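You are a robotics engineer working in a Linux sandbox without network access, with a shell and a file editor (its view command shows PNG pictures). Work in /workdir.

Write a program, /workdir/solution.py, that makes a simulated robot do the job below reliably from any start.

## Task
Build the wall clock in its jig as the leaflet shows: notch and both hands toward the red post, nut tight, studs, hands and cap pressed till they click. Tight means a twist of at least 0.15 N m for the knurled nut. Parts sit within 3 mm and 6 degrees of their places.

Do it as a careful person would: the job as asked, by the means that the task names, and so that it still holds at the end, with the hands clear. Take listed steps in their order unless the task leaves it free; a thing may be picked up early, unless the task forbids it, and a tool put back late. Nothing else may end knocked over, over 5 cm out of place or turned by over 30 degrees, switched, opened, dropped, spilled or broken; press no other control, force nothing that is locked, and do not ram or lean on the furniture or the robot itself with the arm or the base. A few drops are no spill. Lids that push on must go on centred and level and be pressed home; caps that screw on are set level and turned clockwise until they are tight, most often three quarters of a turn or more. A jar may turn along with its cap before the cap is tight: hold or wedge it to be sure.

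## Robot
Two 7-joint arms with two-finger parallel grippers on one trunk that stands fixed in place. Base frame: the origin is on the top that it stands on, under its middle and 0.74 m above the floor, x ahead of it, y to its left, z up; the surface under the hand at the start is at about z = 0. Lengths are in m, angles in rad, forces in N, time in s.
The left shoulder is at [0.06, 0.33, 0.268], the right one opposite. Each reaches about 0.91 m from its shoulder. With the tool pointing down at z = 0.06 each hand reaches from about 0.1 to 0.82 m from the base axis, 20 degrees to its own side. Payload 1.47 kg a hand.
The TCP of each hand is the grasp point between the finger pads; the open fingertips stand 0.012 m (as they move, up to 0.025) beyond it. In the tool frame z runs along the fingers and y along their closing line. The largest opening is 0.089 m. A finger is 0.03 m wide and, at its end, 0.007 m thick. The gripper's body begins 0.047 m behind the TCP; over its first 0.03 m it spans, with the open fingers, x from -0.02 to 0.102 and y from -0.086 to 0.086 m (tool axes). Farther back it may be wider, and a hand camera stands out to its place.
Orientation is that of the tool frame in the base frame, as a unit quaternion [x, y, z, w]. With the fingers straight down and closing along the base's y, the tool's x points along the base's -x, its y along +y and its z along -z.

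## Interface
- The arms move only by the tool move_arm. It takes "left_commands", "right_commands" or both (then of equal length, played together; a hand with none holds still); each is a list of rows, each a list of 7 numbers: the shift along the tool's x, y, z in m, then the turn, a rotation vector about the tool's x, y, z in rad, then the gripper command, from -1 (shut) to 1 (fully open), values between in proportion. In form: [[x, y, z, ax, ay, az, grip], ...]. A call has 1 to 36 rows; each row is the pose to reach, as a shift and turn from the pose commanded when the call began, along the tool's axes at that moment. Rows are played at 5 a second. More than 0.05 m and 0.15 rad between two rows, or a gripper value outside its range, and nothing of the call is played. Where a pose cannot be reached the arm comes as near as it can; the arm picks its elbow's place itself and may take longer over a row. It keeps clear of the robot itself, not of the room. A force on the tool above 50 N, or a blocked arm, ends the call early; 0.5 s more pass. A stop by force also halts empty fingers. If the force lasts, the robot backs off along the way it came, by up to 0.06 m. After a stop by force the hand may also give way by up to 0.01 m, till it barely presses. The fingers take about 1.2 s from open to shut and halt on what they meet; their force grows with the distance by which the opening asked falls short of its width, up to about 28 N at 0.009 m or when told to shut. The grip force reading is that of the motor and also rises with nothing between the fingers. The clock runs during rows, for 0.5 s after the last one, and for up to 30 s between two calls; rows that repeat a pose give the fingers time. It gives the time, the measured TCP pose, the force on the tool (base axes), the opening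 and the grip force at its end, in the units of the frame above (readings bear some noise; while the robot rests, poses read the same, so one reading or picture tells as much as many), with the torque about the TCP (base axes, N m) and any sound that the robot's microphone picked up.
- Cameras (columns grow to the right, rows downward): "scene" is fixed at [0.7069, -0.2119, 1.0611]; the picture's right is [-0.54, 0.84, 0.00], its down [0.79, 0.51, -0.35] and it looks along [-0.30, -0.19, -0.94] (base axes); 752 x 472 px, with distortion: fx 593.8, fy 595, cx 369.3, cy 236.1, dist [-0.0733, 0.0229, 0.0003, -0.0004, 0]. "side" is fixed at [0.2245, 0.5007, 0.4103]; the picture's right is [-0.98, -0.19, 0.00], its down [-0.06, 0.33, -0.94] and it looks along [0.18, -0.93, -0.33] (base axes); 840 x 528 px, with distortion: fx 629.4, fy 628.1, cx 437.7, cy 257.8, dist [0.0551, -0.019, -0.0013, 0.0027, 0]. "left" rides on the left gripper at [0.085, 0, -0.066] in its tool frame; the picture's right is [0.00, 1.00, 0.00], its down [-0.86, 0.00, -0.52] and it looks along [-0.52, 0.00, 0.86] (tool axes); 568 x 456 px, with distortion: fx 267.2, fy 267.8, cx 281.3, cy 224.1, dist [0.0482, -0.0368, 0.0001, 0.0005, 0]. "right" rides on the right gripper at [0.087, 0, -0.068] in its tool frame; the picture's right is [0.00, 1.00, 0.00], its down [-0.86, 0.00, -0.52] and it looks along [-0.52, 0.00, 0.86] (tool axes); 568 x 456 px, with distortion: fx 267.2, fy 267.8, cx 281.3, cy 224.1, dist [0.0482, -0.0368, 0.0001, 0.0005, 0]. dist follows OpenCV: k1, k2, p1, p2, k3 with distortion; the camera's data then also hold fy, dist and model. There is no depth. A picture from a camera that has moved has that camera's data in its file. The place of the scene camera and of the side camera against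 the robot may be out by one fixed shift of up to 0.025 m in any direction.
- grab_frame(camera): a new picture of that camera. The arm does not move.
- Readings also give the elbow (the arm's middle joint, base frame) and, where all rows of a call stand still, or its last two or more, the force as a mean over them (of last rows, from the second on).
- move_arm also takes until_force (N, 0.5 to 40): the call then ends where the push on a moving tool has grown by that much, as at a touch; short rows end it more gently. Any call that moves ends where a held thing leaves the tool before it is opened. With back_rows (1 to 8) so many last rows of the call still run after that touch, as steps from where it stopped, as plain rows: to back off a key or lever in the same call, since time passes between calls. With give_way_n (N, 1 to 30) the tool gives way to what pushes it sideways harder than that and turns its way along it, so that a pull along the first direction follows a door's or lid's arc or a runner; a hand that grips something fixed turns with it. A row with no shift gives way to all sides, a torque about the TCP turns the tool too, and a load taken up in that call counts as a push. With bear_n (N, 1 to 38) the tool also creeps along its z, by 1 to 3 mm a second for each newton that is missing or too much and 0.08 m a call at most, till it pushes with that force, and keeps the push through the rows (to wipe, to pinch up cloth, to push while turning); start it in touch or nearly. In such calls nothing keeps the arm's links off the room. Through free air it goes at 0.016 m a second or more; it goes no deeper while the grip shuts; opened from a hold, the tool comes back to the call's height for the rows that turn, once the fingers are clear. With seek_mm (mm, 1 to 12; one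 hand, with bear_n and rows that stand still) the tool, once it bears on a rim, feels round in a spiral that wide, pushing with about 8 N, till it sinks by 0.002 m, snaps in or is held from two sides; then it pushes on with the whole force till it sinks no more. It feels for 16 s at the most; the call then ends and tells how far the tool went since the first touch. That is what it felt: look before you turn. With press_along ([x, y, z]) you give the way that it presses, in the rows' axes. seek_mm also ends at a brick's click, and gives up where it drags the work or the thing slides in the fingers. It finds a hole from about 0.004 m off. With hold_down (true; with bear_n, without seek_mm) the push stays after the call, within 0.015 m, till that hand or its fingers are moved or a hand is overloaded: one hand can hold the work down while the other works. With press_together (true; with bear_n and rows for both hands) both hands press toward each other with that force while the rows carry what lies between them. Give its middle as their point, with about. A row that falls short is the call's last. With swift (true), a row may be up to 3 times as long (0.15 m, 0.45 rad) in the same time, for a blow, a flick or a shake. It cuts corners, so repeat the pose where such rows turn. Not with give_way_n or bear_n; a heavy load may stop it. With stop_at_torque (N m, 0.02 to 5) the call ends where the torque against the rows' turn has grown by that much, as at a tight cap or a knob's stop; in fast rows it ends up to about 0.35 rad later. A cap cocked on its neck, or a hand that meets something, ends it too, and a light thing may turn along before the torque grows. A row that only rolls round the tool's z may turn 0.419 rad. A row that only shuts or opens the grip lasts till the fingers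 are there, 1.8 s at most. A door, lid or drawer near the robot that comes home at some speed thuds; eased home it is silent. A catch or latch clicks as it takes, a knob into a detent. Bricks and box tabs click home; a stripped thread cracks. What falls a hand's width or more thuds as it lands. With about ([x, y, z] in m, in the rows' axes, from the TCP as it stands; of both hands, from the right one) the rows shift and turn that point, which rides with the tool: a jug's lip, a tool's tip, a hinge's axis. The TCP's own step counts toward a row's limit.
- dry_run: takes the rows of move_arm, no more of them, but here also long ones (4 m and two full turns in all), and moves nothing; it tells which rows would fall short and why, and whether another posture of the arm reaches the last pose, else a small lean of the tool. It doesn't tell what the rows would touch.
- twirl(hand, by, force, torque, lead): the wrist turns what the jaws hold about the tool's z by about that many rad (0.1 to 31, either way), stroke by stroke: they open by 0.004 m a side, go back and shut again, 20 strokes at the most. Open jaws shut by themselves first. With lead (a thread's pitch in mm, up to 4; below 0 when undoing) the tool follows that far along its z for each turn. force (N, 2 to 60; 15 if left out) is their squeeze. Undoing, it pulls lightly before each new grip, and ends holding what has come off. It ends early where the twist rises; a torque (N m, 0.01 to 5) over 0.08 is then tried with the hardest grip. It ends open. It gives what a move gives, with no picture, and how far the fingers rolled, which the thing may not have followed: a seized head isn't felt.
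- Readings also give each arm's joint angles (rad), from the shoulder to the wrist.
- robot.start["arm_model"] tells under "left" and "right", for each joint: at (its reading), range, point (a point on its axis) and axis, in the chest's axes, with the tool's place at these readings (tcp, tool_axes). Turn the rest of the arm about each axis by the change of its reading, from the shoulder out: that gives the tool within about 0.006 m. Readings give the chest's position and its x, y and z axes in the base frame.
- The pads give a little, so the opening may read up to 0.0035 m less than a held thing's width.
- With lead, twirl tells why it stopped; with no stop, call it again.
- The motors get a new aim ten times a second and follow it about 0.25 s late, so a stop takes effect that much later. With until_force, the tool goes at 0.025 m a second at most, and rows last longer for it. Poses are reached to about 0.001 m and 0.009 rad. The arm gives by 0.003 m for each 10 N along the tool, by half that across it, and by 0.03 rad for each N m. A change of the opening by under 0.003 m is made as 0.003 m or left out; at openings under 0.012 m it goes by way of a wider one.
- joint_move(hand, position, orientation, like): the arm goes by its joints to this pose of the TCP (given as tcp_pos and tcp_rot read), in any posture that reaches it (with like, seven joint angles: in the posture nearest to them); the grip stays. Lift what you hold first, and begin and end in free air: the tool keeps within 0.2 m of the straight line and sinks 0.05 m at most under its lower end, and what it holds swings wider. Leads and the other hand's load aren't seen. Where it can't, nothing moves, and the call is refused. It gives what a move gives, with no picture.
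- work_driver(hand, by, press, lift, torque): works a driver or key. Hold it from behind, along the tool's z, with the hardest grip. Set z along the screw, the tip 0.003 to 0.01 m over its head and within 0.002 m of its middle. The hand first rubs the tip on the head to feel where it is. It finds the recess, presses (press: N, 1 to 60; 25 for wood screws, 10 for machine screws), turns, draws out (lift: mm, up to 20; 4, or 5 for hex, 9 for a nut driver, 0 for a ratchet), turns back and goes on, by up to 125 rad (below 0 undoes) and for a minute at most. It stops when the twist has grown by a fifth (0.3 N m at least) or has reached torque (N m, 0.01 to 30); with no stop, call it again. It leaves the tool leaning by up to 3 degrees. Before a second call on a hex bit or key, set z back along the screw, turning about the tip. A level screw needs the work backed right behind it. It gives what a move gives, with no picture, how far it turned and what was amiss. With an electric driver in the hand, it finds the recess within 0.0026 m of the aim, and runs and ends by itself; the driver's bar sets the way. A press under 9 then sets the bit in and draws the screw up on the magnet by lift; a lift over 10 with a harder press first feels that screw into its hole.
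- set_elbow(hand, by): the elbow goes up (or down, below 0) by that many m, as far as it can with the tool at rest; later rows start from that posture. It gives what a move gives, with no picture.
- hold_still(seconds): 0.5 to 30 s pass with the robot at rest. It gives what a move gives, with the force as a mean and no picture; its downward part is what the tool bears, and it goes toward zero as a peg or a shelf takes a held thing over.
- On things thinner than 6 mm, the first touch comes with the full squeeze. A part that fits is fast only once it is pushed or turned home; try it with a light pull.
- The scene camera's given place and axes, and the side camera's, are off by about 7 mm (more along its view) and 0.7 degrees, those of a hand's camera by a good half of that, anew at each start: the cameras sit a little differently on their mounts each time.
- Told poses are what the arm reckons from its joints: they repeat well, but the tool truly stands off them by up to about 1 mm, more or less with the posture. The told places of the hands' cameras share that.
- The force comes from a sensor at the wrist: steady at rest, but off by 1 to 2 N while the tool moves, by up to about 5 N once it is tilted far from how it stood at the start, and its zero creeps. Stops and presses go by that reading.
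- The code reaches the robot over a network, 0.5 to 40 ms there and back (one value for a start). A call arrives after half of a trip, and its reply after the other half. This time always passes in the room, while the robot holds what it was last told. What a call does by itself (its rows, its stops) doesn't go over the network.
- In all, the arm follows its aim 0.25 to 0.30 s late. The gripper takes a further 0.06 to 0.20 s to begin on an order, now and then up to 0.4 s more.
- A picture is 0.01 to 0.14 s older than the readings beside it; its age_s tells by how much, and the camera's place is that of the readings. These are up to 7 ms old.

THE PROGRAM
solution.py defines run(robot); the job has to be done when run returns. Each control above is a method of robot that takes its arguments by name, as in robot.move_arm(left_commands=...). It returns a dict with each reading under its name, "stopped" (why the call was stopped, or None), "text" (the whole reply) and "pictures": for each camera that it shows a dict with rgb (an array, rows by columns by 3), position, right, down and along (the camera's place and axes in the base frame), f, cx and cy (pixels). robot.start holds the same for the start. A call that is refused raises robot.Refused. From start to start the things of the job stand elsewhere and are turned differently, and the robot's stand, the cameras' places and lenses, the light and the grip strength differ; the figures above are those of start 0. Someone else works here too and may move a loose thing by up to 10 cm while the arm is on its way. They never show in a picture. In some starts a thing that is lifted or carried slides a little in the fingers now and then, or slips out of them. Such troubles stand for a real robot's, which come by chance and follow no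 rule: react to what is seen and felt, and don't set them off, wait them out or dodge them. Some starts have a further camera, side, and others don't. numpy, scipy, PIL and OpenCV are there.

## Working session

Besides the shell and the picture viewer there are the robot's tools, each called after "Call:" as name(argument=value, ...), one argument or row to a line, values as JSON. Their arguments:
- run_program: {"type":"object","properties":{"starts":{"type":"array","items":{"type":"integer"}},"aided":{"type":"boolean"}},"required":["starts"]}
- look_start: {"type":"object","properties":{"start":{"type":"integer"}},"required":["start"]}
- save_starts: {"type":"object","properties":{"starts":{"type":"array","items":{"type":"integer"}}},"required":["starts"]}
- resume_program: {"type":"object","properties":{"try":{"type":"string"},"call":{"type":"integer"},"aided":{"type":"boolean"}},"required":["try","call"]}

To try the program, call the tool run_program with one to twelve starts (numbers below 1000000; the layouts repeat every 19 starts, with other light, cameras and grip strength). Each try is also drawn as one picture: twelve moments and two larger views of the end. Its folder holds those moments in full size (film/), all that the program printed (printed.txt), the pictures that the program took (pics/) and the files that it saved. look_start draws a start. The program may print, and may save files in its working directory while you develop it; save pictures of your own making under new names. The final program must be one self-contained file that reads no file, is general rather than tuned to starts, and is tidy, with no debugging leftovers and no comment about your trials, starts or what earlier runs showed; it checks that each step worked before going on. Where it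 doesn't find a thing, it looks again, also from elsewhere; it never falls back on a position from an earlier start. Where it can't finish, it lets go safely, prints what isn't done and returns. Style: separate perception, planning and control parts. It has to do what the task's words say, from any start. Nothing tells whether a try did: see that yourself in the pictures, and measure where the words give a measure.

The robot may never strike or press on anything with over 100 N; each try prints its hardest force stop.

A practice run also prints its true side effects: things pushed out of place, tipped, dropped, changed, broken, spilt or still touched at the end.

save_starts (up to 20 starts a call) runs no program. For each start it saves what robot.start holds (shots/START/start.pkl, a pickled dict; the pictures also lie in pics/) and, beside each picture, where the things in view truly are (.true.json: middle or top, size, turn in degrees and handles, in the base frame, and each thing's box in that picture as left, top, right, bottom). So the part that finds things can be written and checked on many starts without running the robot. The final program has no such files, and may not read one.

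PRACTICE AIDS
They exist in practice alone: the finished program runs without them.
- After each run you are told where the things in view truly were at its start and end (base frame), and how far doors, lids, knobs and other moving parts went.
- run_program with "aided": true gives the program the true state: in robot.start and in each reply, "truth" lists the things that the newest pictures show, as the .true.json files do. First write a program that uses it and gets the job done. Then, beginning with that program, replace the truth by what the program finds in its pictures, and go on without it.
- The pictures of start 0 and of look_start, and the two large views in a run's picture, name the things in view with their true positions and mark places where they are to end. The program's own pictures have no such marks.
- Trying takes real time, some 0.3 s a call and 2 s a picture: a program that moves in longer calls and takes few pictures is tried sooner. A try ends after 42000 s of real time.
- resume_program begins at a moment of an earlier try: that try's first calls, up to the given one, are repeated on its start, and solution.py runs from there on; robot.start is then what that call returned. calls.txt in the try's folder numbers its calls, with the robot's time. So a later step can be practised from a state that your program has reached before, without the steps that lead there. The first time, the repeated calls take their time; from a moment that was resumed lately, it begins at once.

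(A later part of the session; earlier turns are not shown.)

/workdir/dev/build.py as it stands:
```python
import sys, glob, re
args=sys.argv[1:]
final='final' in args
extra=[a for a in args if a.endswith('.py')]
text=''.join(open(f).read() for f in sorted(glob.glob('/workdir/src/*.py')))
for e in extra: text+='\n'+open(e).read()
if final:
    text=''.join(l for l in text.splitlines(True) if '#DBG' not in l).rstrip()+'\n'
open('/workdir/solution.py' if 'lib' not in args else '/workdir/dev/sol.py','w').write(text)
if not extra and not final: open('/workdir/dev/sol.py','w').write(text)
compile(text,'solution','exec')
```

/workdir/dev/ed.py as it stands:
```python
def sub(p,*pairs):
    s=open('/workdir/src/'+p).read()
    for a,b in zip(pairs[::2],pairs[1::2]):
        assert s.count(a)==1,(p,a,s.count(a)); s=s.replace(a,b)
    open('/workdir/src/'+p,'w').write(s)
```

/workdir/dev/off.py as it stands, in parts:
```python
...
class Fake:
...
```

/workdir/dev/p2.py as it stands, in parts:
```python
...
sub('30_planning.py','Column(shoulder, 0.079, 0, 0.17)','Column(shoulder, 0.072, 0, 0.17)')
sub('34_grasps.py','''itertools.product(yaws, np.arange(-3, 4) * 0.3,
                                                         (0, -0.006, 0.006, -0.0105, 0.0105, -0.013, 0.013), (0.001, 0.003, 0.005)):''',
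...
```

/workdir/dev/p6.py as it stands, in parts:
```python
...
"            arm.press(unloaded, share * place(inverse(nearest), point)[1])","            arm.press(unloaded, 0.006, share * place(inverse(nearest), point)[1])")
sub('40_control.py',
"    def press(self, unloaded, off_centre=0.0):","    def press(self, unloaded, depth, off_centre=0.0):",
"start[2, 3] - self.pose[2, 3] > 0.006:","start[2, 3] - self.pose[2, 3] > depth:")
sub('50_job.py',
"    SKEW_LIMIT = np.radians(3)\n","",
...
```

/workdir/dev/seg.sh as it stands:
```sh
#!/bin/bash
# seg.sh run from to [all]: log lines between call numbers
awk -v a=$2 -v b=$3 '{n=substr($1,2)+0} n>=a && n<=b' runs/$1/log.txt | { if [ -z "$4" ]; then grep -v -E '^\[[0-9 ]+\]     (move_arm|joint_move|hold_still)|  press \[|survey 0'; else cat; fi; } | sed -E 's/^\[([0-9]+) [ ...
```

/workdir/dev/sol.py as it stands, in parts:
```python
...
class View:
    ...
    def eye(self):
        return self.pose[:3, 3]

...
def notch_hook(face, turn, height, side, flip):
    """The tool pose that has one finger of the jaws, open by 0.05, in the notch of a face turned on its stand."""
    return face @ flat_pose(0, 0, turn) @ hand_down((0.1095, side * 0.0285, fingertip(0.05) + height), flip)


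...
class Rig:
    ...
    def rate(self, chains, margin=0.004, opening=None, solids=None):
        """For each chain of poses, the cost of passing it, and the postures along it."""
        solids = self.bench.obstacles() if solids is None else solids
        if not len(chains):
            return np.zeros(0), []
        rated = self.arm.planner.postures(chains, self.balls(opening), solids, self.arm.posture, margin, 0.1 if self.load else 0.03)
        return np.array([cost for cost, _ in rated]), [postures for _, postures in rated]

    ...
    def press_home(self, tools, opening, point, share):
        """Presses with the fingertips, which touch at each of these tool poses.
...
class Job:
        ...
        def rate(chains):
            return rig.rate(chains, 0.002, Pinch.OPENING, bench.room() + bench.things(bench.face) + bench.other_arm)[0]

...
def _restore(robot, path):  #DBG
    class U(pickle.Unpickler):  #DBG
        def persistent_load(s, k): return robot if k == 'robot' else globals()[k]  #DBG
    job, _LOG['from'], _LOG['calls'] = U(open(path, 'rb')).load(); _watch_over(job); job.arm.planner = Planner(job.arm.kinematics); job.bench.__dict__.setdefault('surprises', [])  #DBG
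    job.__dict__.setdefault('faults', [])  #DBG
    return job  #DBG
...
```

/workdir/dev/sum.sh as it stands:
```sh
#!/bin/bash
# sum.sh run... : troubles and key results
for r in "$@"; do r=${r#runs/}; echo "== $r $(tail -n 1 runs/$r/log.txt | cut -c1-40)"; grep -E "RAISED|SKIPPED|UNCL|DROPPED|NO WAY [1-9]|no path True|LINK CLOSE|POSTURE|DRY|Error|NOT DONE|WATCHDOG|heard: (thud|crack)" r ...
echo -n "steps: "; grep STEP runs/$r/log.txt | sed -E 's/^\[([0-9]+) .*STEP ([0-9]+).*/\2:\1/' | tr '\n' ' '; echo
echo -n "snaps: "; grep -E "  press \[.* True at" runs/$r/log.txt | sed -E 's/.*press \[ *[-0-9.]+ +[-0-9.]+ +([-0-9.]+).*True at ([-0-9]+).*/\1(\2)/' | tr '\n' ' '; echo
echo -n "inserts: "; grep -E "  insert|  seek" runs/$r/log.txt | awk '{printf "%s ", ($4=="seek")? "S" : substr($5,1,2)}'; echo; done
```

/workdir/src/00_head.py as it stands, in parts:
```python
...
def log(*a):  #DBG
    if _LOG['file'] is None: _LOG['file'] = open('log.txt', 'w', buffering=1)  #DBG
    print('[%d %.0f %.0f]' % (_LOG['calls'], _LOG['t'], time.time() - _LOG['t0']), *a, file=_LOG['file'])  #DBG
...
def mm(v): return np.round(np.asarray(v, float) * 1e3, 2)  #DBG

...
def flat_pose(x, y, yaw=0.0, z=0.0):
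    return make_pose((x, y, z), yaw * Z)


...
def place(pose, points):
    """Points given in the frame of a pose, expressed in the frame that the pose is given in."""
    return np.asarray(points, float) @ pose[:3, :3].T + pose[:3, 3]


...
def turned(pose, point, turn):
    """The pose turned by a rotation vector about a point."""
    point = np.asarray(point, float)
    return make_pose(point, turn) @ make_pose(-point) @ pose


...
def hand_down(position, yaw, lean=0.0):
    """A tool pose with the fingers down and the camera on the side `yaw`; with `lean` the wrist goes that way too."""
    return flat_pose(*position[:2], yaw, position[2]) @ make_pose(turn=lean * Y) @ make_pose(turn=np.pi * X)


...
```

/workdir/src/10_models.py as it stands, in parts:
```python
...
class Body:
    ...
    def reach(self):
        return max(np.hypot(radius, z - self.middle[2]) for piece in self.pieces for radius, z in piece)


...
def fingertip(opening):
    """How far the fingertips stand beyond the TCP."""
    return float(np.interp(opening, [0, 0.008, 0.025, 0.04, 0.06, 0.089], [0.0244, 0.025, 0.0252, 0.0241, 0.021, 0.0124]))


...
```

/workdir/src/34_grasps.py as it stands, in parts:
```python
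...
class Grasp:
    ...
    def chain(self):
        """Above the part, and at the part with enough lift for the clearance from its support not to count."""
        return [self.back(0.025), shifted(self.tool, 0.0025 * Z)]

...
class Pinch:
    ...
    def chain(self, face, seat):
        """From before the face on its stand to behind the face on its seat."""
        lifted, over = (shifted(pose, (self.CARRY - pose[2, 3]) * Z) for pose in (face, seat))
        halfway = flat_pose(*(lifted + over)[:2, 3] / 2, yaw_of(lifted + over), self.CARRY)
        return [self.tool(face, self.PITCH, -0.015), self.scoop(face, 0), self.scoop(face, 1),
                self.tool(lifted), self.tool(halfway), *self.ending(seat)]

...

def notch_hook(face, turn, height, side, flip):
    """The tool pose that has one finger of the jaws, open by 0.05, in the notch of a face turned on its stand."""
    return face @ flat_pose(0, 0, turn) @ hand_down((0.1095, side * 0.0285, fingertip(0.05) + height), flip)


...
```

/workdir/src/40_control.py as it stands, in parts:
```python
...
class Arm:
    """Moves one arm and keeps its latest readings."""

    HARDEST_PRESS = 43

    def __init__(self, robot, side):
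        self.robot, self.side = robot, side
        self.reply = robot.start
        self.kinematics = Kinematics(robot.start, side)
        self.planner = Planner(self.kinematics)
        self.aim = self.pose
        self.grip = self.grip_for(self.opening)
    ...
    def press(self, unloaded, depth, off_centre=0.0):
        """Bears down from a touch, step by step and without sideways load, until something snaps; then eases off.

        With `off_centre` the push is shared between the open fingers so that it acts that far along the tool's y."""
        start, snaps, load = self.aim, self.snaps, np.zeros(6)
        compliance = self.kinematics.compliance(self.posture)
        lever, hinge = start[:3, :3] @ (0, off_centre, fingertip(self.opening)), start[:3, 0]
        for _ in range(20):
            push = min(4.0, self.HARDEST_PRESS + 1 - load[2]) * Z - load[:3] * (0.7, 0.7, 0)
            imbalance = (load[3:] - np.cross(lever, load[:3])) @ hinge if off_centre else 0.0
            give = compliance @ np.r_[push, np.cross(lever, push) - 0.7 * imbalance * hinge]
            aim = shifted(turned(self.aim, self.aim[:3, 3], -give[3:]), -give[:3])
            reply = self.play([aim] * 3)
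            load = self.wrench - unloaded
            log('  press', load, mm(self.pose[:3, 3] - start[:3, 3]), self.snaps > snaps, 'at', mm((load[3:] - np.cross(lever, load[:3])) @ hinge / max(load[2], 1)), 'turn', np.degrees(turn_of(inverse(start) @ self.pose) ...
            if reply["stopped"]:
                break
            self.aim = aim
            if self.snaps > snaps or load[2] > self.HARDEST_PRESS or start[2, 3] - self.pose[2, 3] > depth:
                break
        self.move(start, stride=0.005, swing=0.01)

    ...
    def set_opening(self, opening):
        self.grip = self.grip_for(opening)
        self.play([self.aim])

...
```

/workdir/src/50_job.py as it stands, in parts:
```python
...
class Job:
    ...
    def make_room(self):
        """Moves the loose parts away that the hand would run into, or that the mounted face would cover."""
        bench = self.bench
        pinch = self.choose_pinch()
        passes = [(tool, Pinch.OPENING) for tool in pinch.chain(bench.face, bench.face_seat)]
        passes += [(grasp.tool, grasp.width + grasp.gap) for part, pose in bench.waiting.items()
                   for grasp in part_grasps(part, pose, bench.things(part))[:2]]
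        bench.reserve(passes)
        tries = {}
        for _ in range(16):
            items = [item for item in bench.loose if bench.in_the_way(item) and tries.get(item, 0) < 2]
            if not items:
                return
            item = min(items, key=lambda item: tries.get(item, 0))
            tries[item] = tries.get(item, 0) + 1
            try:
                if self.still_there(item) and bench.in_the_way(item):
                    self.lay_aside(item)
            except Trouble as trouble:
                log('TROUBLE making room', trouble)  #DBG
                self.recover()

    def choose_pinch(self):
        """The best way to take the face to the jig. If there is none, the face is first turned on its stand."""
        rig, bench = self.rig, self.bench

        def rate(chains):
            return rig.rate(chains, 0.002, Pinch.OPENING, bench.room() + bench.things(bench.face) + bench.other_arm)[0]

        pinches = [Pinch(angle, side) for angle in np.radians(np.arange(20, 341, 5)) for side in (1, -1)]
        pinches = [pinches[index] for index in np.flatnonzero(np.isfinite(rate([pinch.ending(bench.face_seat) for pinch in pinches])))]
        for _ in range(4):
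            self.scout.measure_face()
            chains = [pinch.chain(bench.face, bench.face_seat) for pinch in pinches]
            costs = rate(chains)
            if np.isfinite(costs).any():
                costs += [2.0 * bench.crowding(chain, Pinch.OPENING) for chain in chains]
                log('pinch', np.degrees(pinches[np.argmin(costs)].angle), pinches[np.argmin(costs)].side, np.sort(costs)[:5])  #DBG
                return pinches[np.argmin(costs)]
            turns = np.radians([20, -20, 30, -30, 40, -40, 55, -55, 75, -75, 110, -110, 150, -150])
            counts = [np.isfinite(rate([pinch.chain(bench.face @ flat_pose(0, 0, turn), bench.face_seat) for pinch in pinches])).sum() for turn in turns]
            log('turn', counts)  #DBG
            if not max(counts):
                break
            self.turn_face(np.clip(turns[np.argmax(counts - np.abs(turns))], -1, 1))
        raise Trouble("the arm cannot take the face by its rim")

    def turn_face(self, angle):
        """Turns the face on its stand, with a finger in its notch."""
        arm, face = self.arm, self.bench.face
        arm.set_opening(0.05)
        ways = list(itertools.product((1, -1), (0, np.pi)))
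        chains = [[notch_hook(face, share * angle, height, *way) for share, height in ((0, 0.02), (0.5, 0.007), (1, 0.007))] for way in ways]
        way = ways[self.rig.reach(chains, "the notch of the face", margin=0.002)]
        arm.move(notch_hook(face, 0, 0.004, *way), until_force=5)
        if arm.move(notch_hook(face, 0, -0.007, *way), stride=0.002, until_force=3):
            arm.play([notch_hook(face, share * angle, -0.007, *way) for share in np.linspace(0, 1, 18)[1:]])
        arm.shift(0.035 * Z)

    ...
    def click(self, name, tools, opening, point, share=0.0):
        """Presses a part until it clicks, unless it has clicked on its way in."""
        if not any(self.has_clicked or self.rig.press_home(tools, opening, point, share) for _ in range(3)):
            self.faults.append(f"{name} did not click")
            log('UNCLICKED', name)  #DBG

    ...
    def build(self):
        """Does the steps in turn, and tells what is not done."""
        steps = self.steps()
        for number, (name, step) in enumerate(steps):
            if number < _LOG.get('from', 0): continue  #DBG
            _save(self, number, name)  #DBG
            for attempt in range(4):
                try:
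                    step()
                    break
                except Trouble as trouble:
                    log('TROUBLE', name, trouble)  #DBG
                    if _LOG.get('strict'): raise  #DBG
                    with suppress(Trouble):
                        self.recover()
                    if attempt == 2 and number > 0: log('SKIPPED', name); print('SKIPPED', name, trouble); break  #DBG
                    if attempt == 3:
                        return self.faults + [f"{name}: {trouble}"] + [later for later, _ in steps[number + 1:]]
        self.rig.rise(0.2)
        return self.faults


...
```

Call:
run_program(
  starts=[19,20,23,25],
  aided=true,
)

```text
start 19: the program ran to its end; ended at 1155 s after 818 calls; force stops 0; side effects: none; picture: runs/034_start19/film.png
truly, at the start (base frame, m): steel hanger middle [0.224, -0.14, 0.023], turned 45.0 degrees; rubber washer middle [0.354, -0.269, 0.024], turned 135.0 degrees; poured clock face middle [0.636, -0.592, 0.043], turned 104.0 degrees; brass washer middle [0.317, -0.233, 0.023], turned 135.0 degrees; knurled nut middle [0.146, -0.051, 0.005], turned 89.0 degrees; hour stud middle [0.417, -0.111, 0.006], turned -117.0 degrees; hour stud middle [0.334, -0.421, 0.006], turned 151.0 degrees; hour stud middle [0.52, -0.253, 0.006], turned 13.0 degrees; hour stud middle [0.257, -0.405, 0.006], turned -51.0 degrees; short hour hand middle [0.295, -0.291, 0.026], turned 45.0 degrees; long minute hand middle [0.21, -0.207, 0.026], turned 45.0 degrees; white cap middle [0.196, -0.318, 0.006], turned 131.0 degrees; leaflet middle [0.268, -0.664, 0.133], turned 144.0 degrees; clock movement middle [0.463, -0.428, 0.075], turned 135.0 degrees; drying stand middle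 [0.636, -0.592, 0.02], turned 104.0 degrees; parts board middle [0.28, -0.202, 0.011], turned 135.0 degrees
truly, at the end (base frame, m): steel hanger middle [0.449, -0.442, 0.062], turned 134.0 degrees; rubber washer middle [0.464, -0.427, 0.064], turned 104.0 degrees; poured clock face middle [0.464, -0.427, 0.068], turned 135.0 degrees; brass washer middle [0.464, -0.427, 0.072], turned 104.0 degrees; knurled nut middle [0.463, -0.427, 0.078], turned -3.0 degrees; hour stud middle [0.407, -0.371, 0.074], turned 80.0 degrees; hour stud middle [0.52, -0.371, 0.074], turned 71.0 degrees; hour stud middle [0.407, -0.484, 0.074], turned 80.0 degrees; hour stud middle [0.52, -0.484, 0.074], turned 2.0 degrees; short hour hand middle [0.451, -0.438, 0.089], turned 134.0 degrees; long minute hand middle [0.444, -0.446, 0.096], turned 134.0 degrees; white cap middle [0.463, -0.427, 0.106], turned 63.0 degrees; clock movement middle [0.463, -0.427, 0.075], turned 135.0 degrees; leaflet middle [0.268, -0.665, 0.133], turned 144.0 degrees; drying stand middle [0.636, -0.592, 0.02], turned 104.0 degrees; parts board middle [0.28, -0.202, 0.011], turned 135.0 degrees

start 20: the program ran to its end; ended at 1306 s after 913 calls; force stops 0; side effects: none; picture: runs/034_start20/film.png
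truly, at the start (base frame, m): steel hanger middle [0.229, -0.164, 0.023], turned 42.0 degrees; rubber washer middle [0.352, -0.3, 0.024], turned 132.0 degrees; poured clock face middle [0.731, -0.55, 0.043], turned 132.0 degrees; brass washer middle [0.317, -0.261, 0.023], turned 132.0 degrees; knurled nut middle [0.403, -0.488, 0.005], turned -80.0 degrees; hour stud middle [0.566, -0.3, 0.006], turned -127.0 degrees; hour stud middle [0.283, -0.004, 0.006], turned 178.0 degrees; hour stud middle [0.381, -0.38, 0.006], turned 47.0 degrees; hour stud middle [0.291, -0.107, 0.008], turned 39.0 degrees; short hour hand middle [0.292, -0.318, 0.026], turned 42.0 degrees; long minute hand middle [0.211, -0.229, 0.026], turned 42.0 degrees; white cap middle [0.56, -0.501, 0.006], turned -92.0 degrees; leaflet middle [0.332, -0.659, 0.133], turned 137.0 degrees; clock movement middle [0.499, -0.392, 0.075], turned 135.0 degrees; parts board middle [0.281, -0.229, 0.011], turned 132.0 degrees
truly, at the end (base frame, m): steel hanger middle [0.483, -0.407, 0.062], turned 134.0 degrees; rubber washer middle [0.499, -0.391, 0.064], turned 106.0 degrees; poured clock face middle [0.5, -0.392, 0.069], turned 135.0 degrees; brass washer middle [0.499, -0.392, 0.072], turned 114.0 degrees; knurled nut middle [0.499, -0.392, 0.078], turned -61.0 degrees; hour stud middle [0.443, -0.448, 0.074], turned 49.0 degrees; hour stud middle [0.556, -0.449, 0.074], turned 92.0 degrees; hour stud middle [0.444, -0.335, 0.074], turned 120.0 degrees; hour stud middle [0.557, -0.336, 0.074], turned -24.0 degrees; short hour hand middle [0.487, -0.404, 0.089], turned 135.0 degrees; long minute hand middle [0.48, -0.411, 0.096], turned 135.0 degrees; white cap middle [0.499, -0.392, 0.106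], turned -107.0 degrees; clock movement middle [0.499, -0.392, 0.075], turned 135.0 degrees; parts board middle [0.281, -0.229, 0.011], turned 132.0 degrees; leaflet middle [0.332, -0.659, 0.133], turned 137.0 degrees; drying stand middle [0.731, -0.55, 0.02], turned 132.0 degrees

start 23: the program ran to its end; ended at 1342 s after 944 calls; force stops 0; side effects: none; picture: runs/034_start23/film.png
truly, at the start (base frame, m): steel hanger middle [0.252, 0.153, 0.023], turned 135.0 degrees; rubber washer middle [0.382, 0.283, 0.024], turned -135.0 degrees; poured clock face middle [0.603, 0.543, 0.043], turned -120.0 degrees; brass washer middle [0.345, 0.246, 0.023], turned -135.0 degrees; knurled nut middle [0.569, 0.292, 0.011], turned 152.0 degrees; hour stud middle [0.21, 0.096, 0.006], turned 74.0 degrees; hour stud middle [0.56, 0.366, 0.016], turned -178.0 degrees; hour stud middle [0.075, 0.138, 0.006], turned -109.0 degrees; hour stud middle [0.203, 0.412, 0.006], turned -74.0 degrees; short hour hand middle [0.403, 0.224, 0.026], turned 135.0 degrees; long minute hand middle [0.319, 0.139, 0.026], turned 135.0 degrees; white cap middle [0.47, 0.197, 0.006], turned -157.0 degrees; clock movement middle [0.499, 0.392, 0.075], turned -135.0 degrees; parts board middle [0.315, 0.209, 0.011], turned -135.0 degrees; leaflet middle [0.694, 0.183, 0.133], turned -146.0 degrees
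truly, at the end (base frame, m): steel hanger middle [0.514, 0.378, 0.062], turned -136.0 degrees; rubber washer middle [0.498, 0.394, 0.064], turned -127.0 degrees; poured clock face middle [0.498, 0.394, 0.068], turned -135.0 degrees; brass washer middle [0.498, 0.393, 0.072], turned -105.0 degrees; knurled nut middle [0.498, 0.393, 0.078], turned 164.0 degrees; hour stud middle [0.442, 0.337, 0.074], turned -58.0 degrees; hour stud middle [0.441, 0.45, 0.074], turned -37.0 degrees; hour stud middle [0.554, 0.45, 0.074], turned -162.0 degrees; hour stud middle [0.555, 0.337, 0.074], turned 171.0 degrees; short hour hand middle [0.51, 0.381, 0.089], turned -136.0 degrees; long minute hand middle [0.517, 0.374, 0.096], turned -135.0 degrees; white cap middle [0.498, 0.393, 0.106], turned -142.0 degrees; clock movement middle [0.498, 0.393, 0.075], turned -135.0 degrees; drying stand middle [0.603, 0.543, 0.02], turned -120.0 degrees; parts board middle [0.315, 0.209, 0.011], turned -135.0 degrees; leaflet middle [0.695, 0.184, 0.133], turned -146.0 degrees

start 25: the program ran to its end; ended at 367 s after 238 calls; force stops 0; side effects: none; picture: runs/034_start25/film.png
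truly, at the start (base frame, m): steel hanger middle [0.263, 0.256, 0.023], turned 135.0 degrees; rubber washer middle [0.392, 0.386, 0.024], turned -135.0 degrees; poured clock face middle [0.692, 0.645, 0.043], turned -164.0 degrees; brass washer middle [0.355, 0.349, 0.023], turned -135.0 degrees; knurled nut middle [0.38, 0.611, 0.005], turned -144.0 degrees; hour stud middle [0.5, 0.283, 0.006], turned 110.0 degrees; hour stud middle [0.156, 0.504, 0.006], turned 134.0 degrees; hour stud middle [0.24, 0.451, 0.006], turned -35.0 degrees; hour stud middle [0.352, 0.043, 0.006], turned 66.0 degrees; short hour hand middle [0.414, 0.327, 0.026], turned 135.0 degrees; long minute hand middle [0.33, 0.242, 0.026], turned 135.0 degrees; white cap middle [0.173, 0.462, 0.006], turned 51.0 degrees; parts board middle [0.325, 0.311, 0.011], turned -135.0 degrees
truly, at the end (base frame, m): steel hanger middle [0.514, 0.449, 0.062], turned -135.0 degrees; rubber washer middle [0.498, 0.463, 0.064], turned -132.0 degrees; poured clock face middle [0.692, 0.645, 0.043], turned -164.0 degrees; brass washer middle [0.499, 0.463, 0.066], turned -119.0 degrees; knurled nut middle [0.499, 0.463, 0.082], turned -159.0 degrees; hour stud middle [0.5, 0.283, 0.006], turned 110.0 degrees; hour stud middle [0.156, 0.504, 0.006], turned 134.0 degrees; hour stud middle [0.24, 0.451, 0.006], turned -35.0 degrees; hour stud middle [0.352, 0.043, 0.006], turned 66.0 degrees; short hour hand middle [0.414, 0.327, 0.026], turned 135.0 degrees; long minute hand middle [0.33, 0.242, 0.026], turned 135.0 degrees; white cap middle [0.173, 0.462, 0.006], turned 51.0 degrees; clock movement middle [0.499, 0.463, 0.075], turned -135.0 degrees; parts board middle [0.325, 0.311, 0.011], turned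 -135.0 degrees; leaflet middle [0.728, 0.239, 0.133], turned -131.0 degrees
SKIPPED making room the arm found no way to the notch of the face
SKIPPED the clock face the arm found no way to the notch of the face
EXC
```

```bash
cd /workdir && bash dev/sum.sh 034_start19 034_start20 034_start23 034_start25; tail -12 runs/034_start25/log.txt | cut -c1-200; W=200 bash dev/seg.sh 034_start25 40 62; grep -h -E "in hand|\] stud [0-9]" runs/034_start{19,20,23}/log.txt | sed -E 's/^\[[0-9 ]+\] //; s/ +/ /g; s/([0-9]\.[0-9]{2})[0-9]+/\1/g' | cut -c1-110
```

```text
== 034_start19 [817 1155 1547] END
407 LINK CLOSE -7.68 solid 5 ball 2 [ 1.267 -0.766 -1.283 2.702 2.206 -0.963 -1.531]
408 LINK CLOSE -7.73 solid 5 ball 2 [ 1.267 -0.766 -1.285 2.702 2.204 -0.963 -1.531]
730 NO WAY 36 0
733 NO WAY 18 0
steps: 0:0 1:52 2:99 3:105 4:139 5:172 6:206 7:240 8:272 9:299 10:380 11:483 12:566 13:631 14:679 15:730 
snaps: 24.9(12) 35.8(-9) 36.5(11) 33.7(-8) 13.7(-0) 21.3(1) 13.(1) 
inserts: ha ru cl br S nu st st st st st st st ho mi ca 
== 034_start20 [912 1306 1689] END
476 POSTURE differs 0.409 [0.571 0.003 0.412 2.485 0.164 0.737 0.862]
479 POSTURE differs 0.408 [ 0.562 0.003 0.412 2.475 -0.005 0.803 -0.012]
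657 RAISED the stud has moved
770 POSTURE differs 0.250 [-0.051 -0.005 0.04 2.402 0.977 0.208 1.147]
831 POSTURE differs 0.342 [ 0.204 0.01 -0.349 2.262 0.003 0.873 2.208]
steps: 0:0 1:55 2:154 3:160 4:198 5:230 6:262 7:292 8:359 9:386 10:474 11:557 12:642 13:768 14:811 15:854 
snaps: 43.3(10) 31.3(-7) 16.8(17) 35.4(-5) 14.8(1) 21.5(-1) 17.4(-1) 
inserts: ha ru cl br nu S st st st st st st st ho mi ca S 
== 034_start23 [943 1342 1824] END
340 POSTURE differs 0.360 [-1.166 -0.035 0.017 2.677 -2.477 -0.461 1.398]
822 POSTURE differs 0.271 [ 0.136 0.012 -0.278 2.262 0.002 0.867 2.215]
steps: 0:0 1:53 2:107 3:113 4:147 5:182 6:225 7:257 8:289 9:316 10:435 11:563 12:647 13:741 14:806 15:887 
snaps: 39.1(8) 34.1(-9) 23.1(-16) 28.6(-10) 25.6(1) 26.3(0) 13.7(6) 
inserts: ha ru S cl cl cl cl br nu st st st st st st st ho S mi S ca S 
== 034_start25 
56 NO WAY 4 0
56 RAISED the arm found no way to the notch of the face
63 NO WAY 4 0
63 RAISED the arm found no way to the notch of the face
70 NO WAY 4 0
70 RAISED the arm found no way to the notch of the face
70 SKIPPED making room
159 NO WAY 4 0
159 RAISED the arm found no way to the notch of the face
166 NO WAY 4 0
166 RAISED the arm found no way to the notch of the face
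173 NO WAY 4 0
173 RAISED the arm found no way to the notch of the face
173 SKIPPED the clock face
 for shortfall in job.build(): print('Not done:', shortfall); log('NOT DONE', shortfall) #DBG
TypeError: 'NoneType' object is not subscriptable
steps: 0:0 1:49 2:70 3:76 4:114 5:151 6:173 7:206 8:238 
snaps: 
inserts: ha ru S br nu 
                     ~~~~~~~~~^^
  File "solution.py", line 2827, in build
    step()
    ~~~~^^
  File "solution.py", line 2681, in tighten_nut
    self.straddle_nut()
    ~~~~~~~~~~~~~~~~~^^
  File "solution.py", line 2668, in straddle_nut
    arm, point = self.arm, self.bench.shaft[:3, 3] + (self.bench.dial[2, 3] + 0.003) * Z
                                                      ~~~~~~~~~~~~~~~^^^^^^
TypeError: 'NoneType' object is not subscriptable

49 calib [-2.79 3.8 -6.22] [0.326 0.389 0.216] [498.43 462.89 0. ] -45.057 0.824
49 leaflet [228.07 3.46 0. ] 0.682
49 board [ -14.91 -230.37 0. ] 0.717
49 face [ 8.81 265.54 46.92] -28.964 0.941
49 found nut [380.68 610.38 5.46] [-0.005 0.021 0.999] 0.041
49 found stud [498.93 284.69 6.38] [-0.336 0.941 -0.026] 0.036
49 found stud [241.8 449.27 6.48] [ 0.829 -0.558 -0.024] 0.062
49 found stud [154.37 505.26 6.71] [-0.708 0.704 -0.038] 0.080
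49 found stud [351.93 44.9 6.75] [0.123 0.835 0.535] 0.035
49 found cap [173.4 462.66 6.05] [-0. -0. 1.] 0.068
49 missing []
49 STEP 1 making room
55 face [ 8.43 265.59 46.98] [ 0.077 -0.110 -28.948] 0.933
55 TRUTH poured clock face tool [-0.2 -0.6 1. ] jig [-0.6 0.1 -1. ] yaw 0 tilt 0 0 [0.04, 0.046]
55 turn [np.int64(10), np.int64(0), np.int64(14), np.int64(0), np.int64(18), np.int64(0), np.int64(21), np.int64(0), np.int64(16), np.int64(0), np.int64(2), np.int64(0), np.int64(0), np.int64(0)]
56 NO WAY 4 0
56 RAISED the arm found no way to the notch of the face
56 TROUBLE making room the arm found no way to the notch of the face
62 face [ 8.54 265.43 46.86] [ 0.120 -0.079 -28.943 ] 0.946
62 TRUTH poured clock face tool [-0.6 -0.4 0.8] jig [-0.7 0.2 -0.9] yaw 0 tilt 0 0 [0.04, 0.046]
62 turn [np.int64(10), np.int64(0), np.int64(14), np.int64(0), np.int64(18), np.int64(0), np.int64(21), np.int64(0), np.int64(16), np.int64(0), np.int64(2), np.int64(0), np.int64(0), np.int64(0)]
stud 2 [0.31 0.08 0.67] 0.07
stud 0 [ 0.11 0.05 -0.4 ] 0.04
stud 3 [0.32 0.35 0.74] 0.09
stud 1 [0.04 0.79 1.42] 0.08
stud 2 [-0.02 0.9 0.81] 0.06
stud 3 [-0.17 0.65 0.6 ] 0.08
stud 2 [-0.16 1.19 0.87] 0.06
in hand hour hand [-0.03 -0.82 -0.80 ] [0.41 0.48 0.41 0.88 0.88 0.88 0.87 0.38 0.41 0.5 0.39]
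in hand minute hand [-0.00 -1.20 -0.66] [0.47 0.39 0.35 0.47 0.84 0.86 0.55 0.36 0.36 0.34 0.37]
stud 2 [0.3 0.75 0.92] 0.07
stud 0 [ 0.32 -0.04 -0.41] 0.05
stud 2 [0.13 1.14 0.82] 0.07
stud 1 [0.57 0.21 1.09] 0.08
stud 2 [0.27 0.73 1.01] 0.06
stud 3 [0.16 0.59 0.52] 0.10
stud 2 [0.82 0.56 1.25] 0.06
in hand hour hand [ 0.09 -1.34 -0.49] [0.34 0.42 0.38 0.42 0.83 0.87 0.86 0.29 0.38 0.39 0.37]
in hand minute hand [-0.13 -1.52 -0.61] [0.38 0.37 0.3 0.44 0.72 0.7 0.38 0.3 0.33 0.29 0.35]
stud 1 [-0.23 0.79 0.44] 0.09
stud 0 [ 0.22 -0.54 1.62] 0.03
stud 3 [ 0.58 -0.14 1.22] 0.01
stud 1 [ 0.77 -0.48 2.62] 0.15
stud 1 [ 0.05 -0.35 1.02] 0.06
stud 3 [ 0.45 -0.63 1.21] 0.01
stud 2 [ 0.28 -0.22 0.81] 0.01
stud 3 [ 0.65 -0.15 1.18] 0.00
in hand hour hand [-0.03 -0.92 -0.01] [0.54 0.47 0.49 0.43 0.77 0.75 0.77 0.56 0.41 0.45 0.47]
in hand minute hand [-0.11 -0.62 -0.54] [0.47 0.44 0.4 0.72 0.65 0.7 0.72 0.38 0.4 0.48 0.46]
```

```bash
cd /workdir && for r in 032_start2 032_start15 034_start19 034_start20 034_start23; do echo $r; grep -E "  press \[" runs/$r/log.txt | sed -E 's/.*press \[ *[-0-9.]+ +[-0-9.]+ +([-0-9.]+).*\] \[ *[-0-9.]+ +[-0-9.]+ +([-0-9.]+) *\] (True|False) at ([-0-9.]+).*/\1 \2 \3 \4/' | awk '{ if ($3=="True") {printf "  %s | %s | SNAP %s z%s (%s)\n", q, p, $1, $2, $4}; q=p; p=$1" z"$2" ("$4")" }'; done; cat > dev/t44.py <<'E'
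from off import *
job=sol._restore(Fake(6),'/workdir/runs/034_start25/state_01.pk'); rig=job.rig; face=job.bench.face
for ang in (20,30,40,55):
  for lean in (0,):
    a=np.radians(ang); ways=list(itertools.product((1,-1),(0,np.pi)))
    for sh,h in ((0,.02),(.5,.007),(1,.007)):
        ch=[[notch_hook(face,sh*a,h,*w)] for w in ways]
        print(ang,sh,rig.rate(ch,.002,.05)[0].round(1),rig.rate(ch,.002,.05,[])[0].round(1),[round(np.linalg.norm((c[0][:3,3]-rig.arm.kinematics.shoulder)[:2]),3) for c in ch[::2]])
E
cd dev; python3 t44.py
```

```text
032_start2
  32.1 z-1.6 (-4.0) | 35.8 z-1.6 (-6.44) | SNAP 38.6 z-2.2 (-9.87)
  27.5 z-0.9 (8.14) | 31.7 z-0.9 (8.93) | SNAP 35.1 z-1.6 (14.18)
  28.7 z-1.1 (9.17) | 33.4 z-1.3 (8.83) | SNAP 35. z-1.8 (11.6)
  29.5 z-1.4 (-3.95) | 34.5 z-1.5 (-2.75) | SNAP 37.6 z-1.9 (-10.13)
  14.3 z-0.5 (3.3) | 17.6 z-0.4 (4.38) | SNAP 18.9 z-1.5 (2.01)
  6.9 z-0.3 (-8.8) | 10.3 z-0.5 (-4.61) | SNAP 11.9 z-1.4 (-11.33)
  17.4 z-0.7 (-1.29) | 20.1 z-0.9 (-0.7) | SNAP 21. z-1.9 (0.63)
032_start15
  10.5 z-0.4 (14.12) | 15.4 z-0.5 (9.11) | SNAP 16.7 z-0.7 (14.3)
  22.1 z-0.7 (-4.7) | 25.8 z-0.9 (-4.18) | SNAP 29.9 z-1.3 (-7.73)
  25.2 z-0.7 (8.27) | 28.8 z-0.8 (9.44) | SNAP 32.5 z-1.6 (12.15)
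  14.5 z-0.7 (-6.2) | 18.2 z-0.8 (-5.98) | SNAP 20.9 z-1.2 (-10.83)
  19.5 z-0.5 (-4.18) | 22.2 z-0.5 (-2.22) | SNAP 24.2 z-1.4 (-4.39)
  10.9 z-0.5 (-4.19) | 13.3 z-0.6 (-1.76) | SNAP 16.5 z-1.5 (-7.78)
  17.9 z-0.5 (4.71) | 21.4 z-0.6 (4.4) | SNAP 24.4 z-1.6 (3.31)
034_start19
  19.9 z-0.5 (4.07) | 22.6 z-0.6 (2.91) | SNAP 24.9 z-1.2 (12.64)
  30.2 z-1.1 (-8.18) | 34.1 z-1.8 (-8.49) | SNAP 35.8 z-2.2 (-9.91)
  29.2 z-0.9 (9.01) | 32.2 z-1.2 (11.58) | SNAP 36.5 z-2. (11.39)
  27.8 z-1.4 (-7.66) | 32.5 z-1.5 (-9.58) | SNAP 33.7 z-2.1 (-8.48)
  7.8 z-0.2 (-4.64) | 12.6 z-0.3 (-2.23) | SNAP 13.7 z-1.2 (-0.24)
  15.4 z-0.3 (0.57) | 18.3 z-0.3 (2.22) | SNAP 21.3 z-1.1 (1.82)
  7.7 z-0.4 (-4.18) | 10.5 z-0.5 (0.18) | SNAP 13. z-1.6 (1.56)
034_start20
  35.3 z-1.7 (10.62) | 39.5 z-1.9 (8.71) | SNAP 43.3 z-2.3 (10.22)
  25.3 z-0.7 (-10.24) | 29.6 z-0.9 (-9.28) | SNAP 31.3 z-1.3 (-7.51)
  10.1 z-0.3 (10.93) | 14. z-0.4 (12.12) | SNAP 16.8 z-0.9 (17.95)
  30.1 z-1.5 (-4.75) | 32.5 z-1.6 (-4.28) | SNAP 35.4 z-2.1 (-5.25)
  9.2 z-0.2 (0.52) | 11.9 z-0.3 (-2.36) | SNAP 14.8 z-1.2 (1.36)
  14.4 z-0.3 (-0.74) | 18.9 z-0.4 (-1.69) | SNAP 21.5 z-1.5 (-1.73)
  12.4 z-0.4 (-1.45) | 15.1 z-0.5 (-0.43) | SNAP 17.4 z-1.4 (-1.02)
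034_start23
  32.9 z-1.7 (7.22) | 36.2 z-1.7 (6.13) | SNAP 39.1 z-2.2 (8.21)
  27.9 z-1.8 (-9.57) | 30.5 z-2. (-4.28) | SNAP 34.1 z-2.4 (-9.67)
  15.8 z-0.5 (-7.03) | 19.4 z-0.5 (-8.57) | SNAP 23.1 z-1. (-16.35)
  22.7 z-0.7 (-5.58) | 26.3 z-0.8 (-9.45) | SNAP 28.6 z-1.3 (-10.4)
  20.1 z-0.5 (2.34) | 22.4 z-0.4 (1.86) | SNAP 25.6 z-1.7 (1.89)
  18.4 z-0.7 (4.41) | 23.3 z-0.8 (3.58) | SNAP 26.3 z-1.5 (0.32)
  7.3 z-0.4 (7.12) | 10. z-0.5 (7.17) | SNAP 13.7 z-1.4 (6.38)
20 0 [inf inf 0.  0.1] [inf inf 0.  0.1] [np.float64(0.724), np.float64(0.667)]
20 0.5 [inf inf 0.  0.1] [inf inf 0.  0.1] [np.float64(0.742), np.float64(0.686)]
20 1 [inf inf 0.  0.1] [inf inf 0.  0.1] [np.float64(0.76), np.float64(0.706)]
30 0 [inf inf 0.  0.1] [inf inf 0.  0.1] [np.float64(0.724), np.float64(0.667)]
30 0.5 [inf inf 0.  0.1] [inf inf 0.  0.1] [np.float64(0.751), np.float64(0.696)]
30 1 [inf inf inf inf] [inf inf inf inf] [np.float64(0.776), np.float64(0.725)]
40 0 [inf inf 0.  0.1] [inf inf 0.  0.1] [np.float64(0.724), np.float64(0.667)]
40 0.5 [inf inf 0.  0.1] [inf inf 0.  0.1] [np.float64(0.76), np.float64(0.706)]
40 1 [inf inf inf inf] [inf inf inf inf] [np.float64(0.789), np.float64(0.744)]
55 0 [inf inf 0.  0.1] [inf inf 0.  0.1] [np.float64(0.724), np.float64(0.667)]
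55 0.5 [inf inf 0.3 0.4] [inf inf 0.3 0.4] [np.float64(0.772), np.float64(0.72)]
55 1 [inf inf inf inf] [inf inf inf inf] [np.float64(0.806), np.float64(0.769)]
```

```bash
cd /workdir && awk '/STEP 9/,/STEP 11/' runs/034_start20/log.txt | grep -E "  press " | sed -E 's/^\[[0-9 ]+\] +//; s/ +/ /g' | cut -c1-140
```

```text
press from [ 0.33 -0.17 -0.41] True
press [ 0.2 -0.1 3.4 0. 0.09 0. ] [-0.07 -0.27 -0.4 ] False at -0.56 turn [ 0.11 0.01 -0.04]
press [ 0.6 -1. 6.4 -0.02 0.14 -0.02] [-0.07 -0.17 -0.5 ] False at 2.85 turn [0.25 0.19 0.07]
press [-0.1 0.7 10. -0.05 0.08 0.02] [-0.37 -0.37 -0.5 ] False at 15.59 turn [ 0.14 -0.16 0.05]
press [-0.2 -0.4 14.9 -0.07 0.22 0.02] [-0.27 -0.27 -0.6 ] False at 9.63 turn [ 0.14 -0.16 0.05]
press [-0.7 -0.1 18.7 -0.13 0.37 0.02] [-0.77 -0.47 -0.7 ] False at 4.3 turn [ 0.46 -0.1 0.05]
press [-1.5 0.3 24.1 -0.1 0.45 0.02] [-0.87 -0.57 -0.8 ] False at 6.44 turn [ 0.37 -0.04 0.06]
press [-1.2 -0.5 26.9 -0.21 0.45 0.06] [-1.87 -0.87 -1.3 ] False at 7.02 turn [ 0.81 -0.21 0.05]
press [-1. -0.6 31.6 -0.17 0.49 0.05] [-2.37 -1.07 -1.5 ] False at 8.85 turn [ 0.81 -0.2 -0.11]
press [-2.2 -0.2 35.3 -0.22 0.48 0.06] [-3.27 -1.47 -1.7 ] False at 10.62 turn [ 1.22 -0.21 -0.11]
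press [-2.7 -0.9 39.5 -0.25 0.62 0.15] [-4.07 -1.77 -1.9 ] False at 8.71 turn [ 1.38 -0.2 0.14]
press [-1.7 1.1 43.3 -0.22 0.61 0. ] [-4.47 -1.87 -2.3 ] True at 10.22 turn [ 1.96 -0.19 0.14]
press from [ 0.5 -0.14 -0.61] True
press [ 1. 0. 3.7 -0.03 -0.16 0.02] [ 0.1 -0.34 -0.2 ] False at 15.96 turn [-0.02 -0.02 -0.14]
press [ 1.1 -1. 6.8 0.03 -0.05 0.03] [ 0. -0.14 -0.2 ] False at -21.55 turn [-0.02 -0.02 -0.14]
press [ 1.2 -0.9 10.9 -0.09 -0.26 0.01] [ 0.5 -0.34 -0.3 ] False at -0.97 turn [-0.28 -0.05 -0.14]
press [ 1.5 -0.3 13.6 -0.03 -0.36 -0.01] [ 0.2 -0.14 -0.4 ] False at -0.43 turn [-0.09 0.08 -0.14]
press [ 1.7 -0.2 17.7 -0.05 -0.38 0. ] [ 1. -0.44 -0.6 ] False at -4.73 turn [-0.34 0.04 -0.14]
press [ 2.3 -0.2 20.2 -0.11 -0.46 -0.01] [ 1.7 -0.84 -0.7 ] False at -2.75 turn [-0.59 0. -0.14]
press [ 1.5 -0.7 25.3 -0.09 -0.38 0. ] [ 1.6 -0.84 -0.7 ] False at -10.24 turn [-0.59 0. -0.14]
press [ 0.8 -0.5 29.6 -0.09 -0.47 0.02] [ 2.5 -0.84 -0.9 ] False at -9.28 turn [-0.85 -0.03 -0.14]
press [ 3.1 -0.5 31.3 -0.17 -0.55 0.04] [ 2.9 -1.04 -1.3 ] True at -7.51 turn [-1.29 -0.2 -0.22]
```

```bash
cd /workdir/dev && cat > p7.py <<'E'
from ed import sub
sub('50_job.py',
"""            counts = [np.isfinite(rate([pinch.chain(bench.face @ flat_pose(0, 0, turn), bench.face_seat) for pinch in pinches])).sum() for turn in turns]
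            log('turn', counts)  #DBG
            if not max(counts):
                break
            self.turn_face(np.clip(turns[np.argmax(counts - np.abs(turns))], -1, 1))
""","""            counts = np.array([np.isfinite(rate([pinch.chain(bench.face @ flat_pose(0, 0, turn), bench.face_seat)
                                                 for pinch in pinches])).sum() for turn in turns])
            log('turn', counts)  #DBG
            if not counts.any():
                break
            self.turn_face([np.clip(turns[index], -1, 1) for index in np.argsort(np.abs(turns) - counts) if counts[index]])
""",
'''    def turn_face(self, angle):
        """Turns the face on its stand, with a finger in its notch."""
        arm, face = self.arm, self.bench.face
        arm.set_opening(0.05)
        ways = list(itertools.product((1, -1), (0, np.pi)))
        chains = [[notch_hook(face, share * angle, height, *way) for share, height in ((0, 0.02), (0.5, 0.007), (1, 0.007))] for way in ways]
        way = ways[self.rig.reach(chains, "the notch of the face", margin=0.002)]
''','''    def turn_face(self, angles):
        """Turns the face on its stand, with a finger in its notch, by one of these angles; earlier ones are preferred."""
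        arm, face = self.arm, self.bench.face
        arm.set_opening(0.05)
        ways = list(itertools.product(angles, (1, -1), (0, np.pi), (0.0, 0.3, -0.3)))
        chains = [[notch_hook(face, share * angle, height, *way) for share, height in ((0, 0.02), (0.5, 0.007), (1, 0.007))]
                  for angle, *way in ways]
        bias = np.array([0.3 * angles.index(angle) + 8 * abs(lean) for angle, _, _, lean in ways])
        angle, *way = ways[self.rig.reach(chains, "the notch of the face", margin=0.002, bias=bias)]
''',
"""        if not any(self.has_clicked or self.rig.press_home(tools, opening, point, share) for _ in range(3)):
""","""        if not any(self.has_clicked or self.rig.press_home(tools, opening, point, more * share) for more in (1.0, 1.2, 1.35)):
""",
"""                except Trouble as trouble:
                    log('TROUBLE', name, trouble)  #DBG
""","""                except Exception as trouble:  # whatever went wrong, the hand has to let go safely
                    log('TROUBLE', name, trouble, '' if isinstance(trouble, Trouble) else traceback.format_exc())  #DBG
""",
"with suppress(Trouble):","with suppress(Trouble, self.robot.Refused):",
"""                    if attempt == 2 and number > 0: log('SKIPPED', name); print('SKIPPED', name, trouble); break  #DBG""",
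"""                    if attempt == 2 and number > 0 and name != 'the clock face': log('SKIPPED', name); print('SKIPPED', name, trouble); break  #DBG""")
sub('34_grasps.py',
'''def notch_hook(face, turn, height, side, flip):
    """The tool pose that has one finger of the jaws, open by 0.05, in the notch of a face turned on its stand."""
    return face @ flat_pose(0, 0, turn) @ hand_down((0.1095, side * 0.0285, fingertip(0.05) + height), flip)
''','''def notch_hook(face, turn, height, side, flip, lean):
    """The tool pose that has one finger of the jaws, open by 0.05, in the notch of a face turned on its stand."""
    upright = hand_down((0.1095, side * 0.0285, fingertip(0.05) + height), flip)
    return face @ flat_pose(0, 0, turn) @ turned(upright, (0.0945 + 0.007 * max(-lean, 0), 0, height), lean * Y)
''')
sub('40_control.py',"HARDEST_PRESS = 43","HARDEST_PRESS = 45","np.cross(lever, push) - 0.7 * imbalance * hinge","np.cross(lever, push) - imbalance * hinge")
E
python3 p7.py && python3 build.py && cat > t44.py <<'E'
from off import *
job=sol._restore(Fake(6),'/workdir/runs/034_start25/state_01.pk'); rig=job.rig; face=job.bench.face
for ang in (20,30,40,55):
    a=np.radians(ang); ways=list(itertools.product((1,-1),(0,np.pi),(0,.3,-.3)))
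    ch=[[notch_hook(face,sh*a,h,*w) for sh,h in ((0,.02),(.5,.007),(1,.007))] for w in ways]
    print(ang,rig.rate(ch,.002,.05)[0].round(1))
for lean in (0,.3,-.3):
    T=notch_hook(np.eye(4),0,-.007,1,0,lean); print(lean, mm(place(T,[(x,0,fingertip(.05)-b) for x in (-.015,.015) for b in (0,.008)]))[:,::2].tolist())
E
python3 t44.py
```

```text
20 [inf inf inf inf inf inf 0.  inf 0.  0.1 inf 0.1]
30 [inf inf inf inf inf inf inf inf 0.  inf inf 0.1]
40 [inf inf inf inf inf inf inf inf 0.  inf inf 0.1]
55 [inf inf inf inf inf inf inf inf 0.  inf inf 0.1]
0 [[94.5, -7.0], [94.5, 1.0], [124.5, -7.0], [124.5, 1.0]]
0.3 [[94.5, -7.0], [96.86, 0.64], [123.16, -15.87], [125.52, -8.22]]
-0.3 [[94.59, -7.62], [92.23, 0.02], [123.25, 1.25], [120.89, 8.89]]
```

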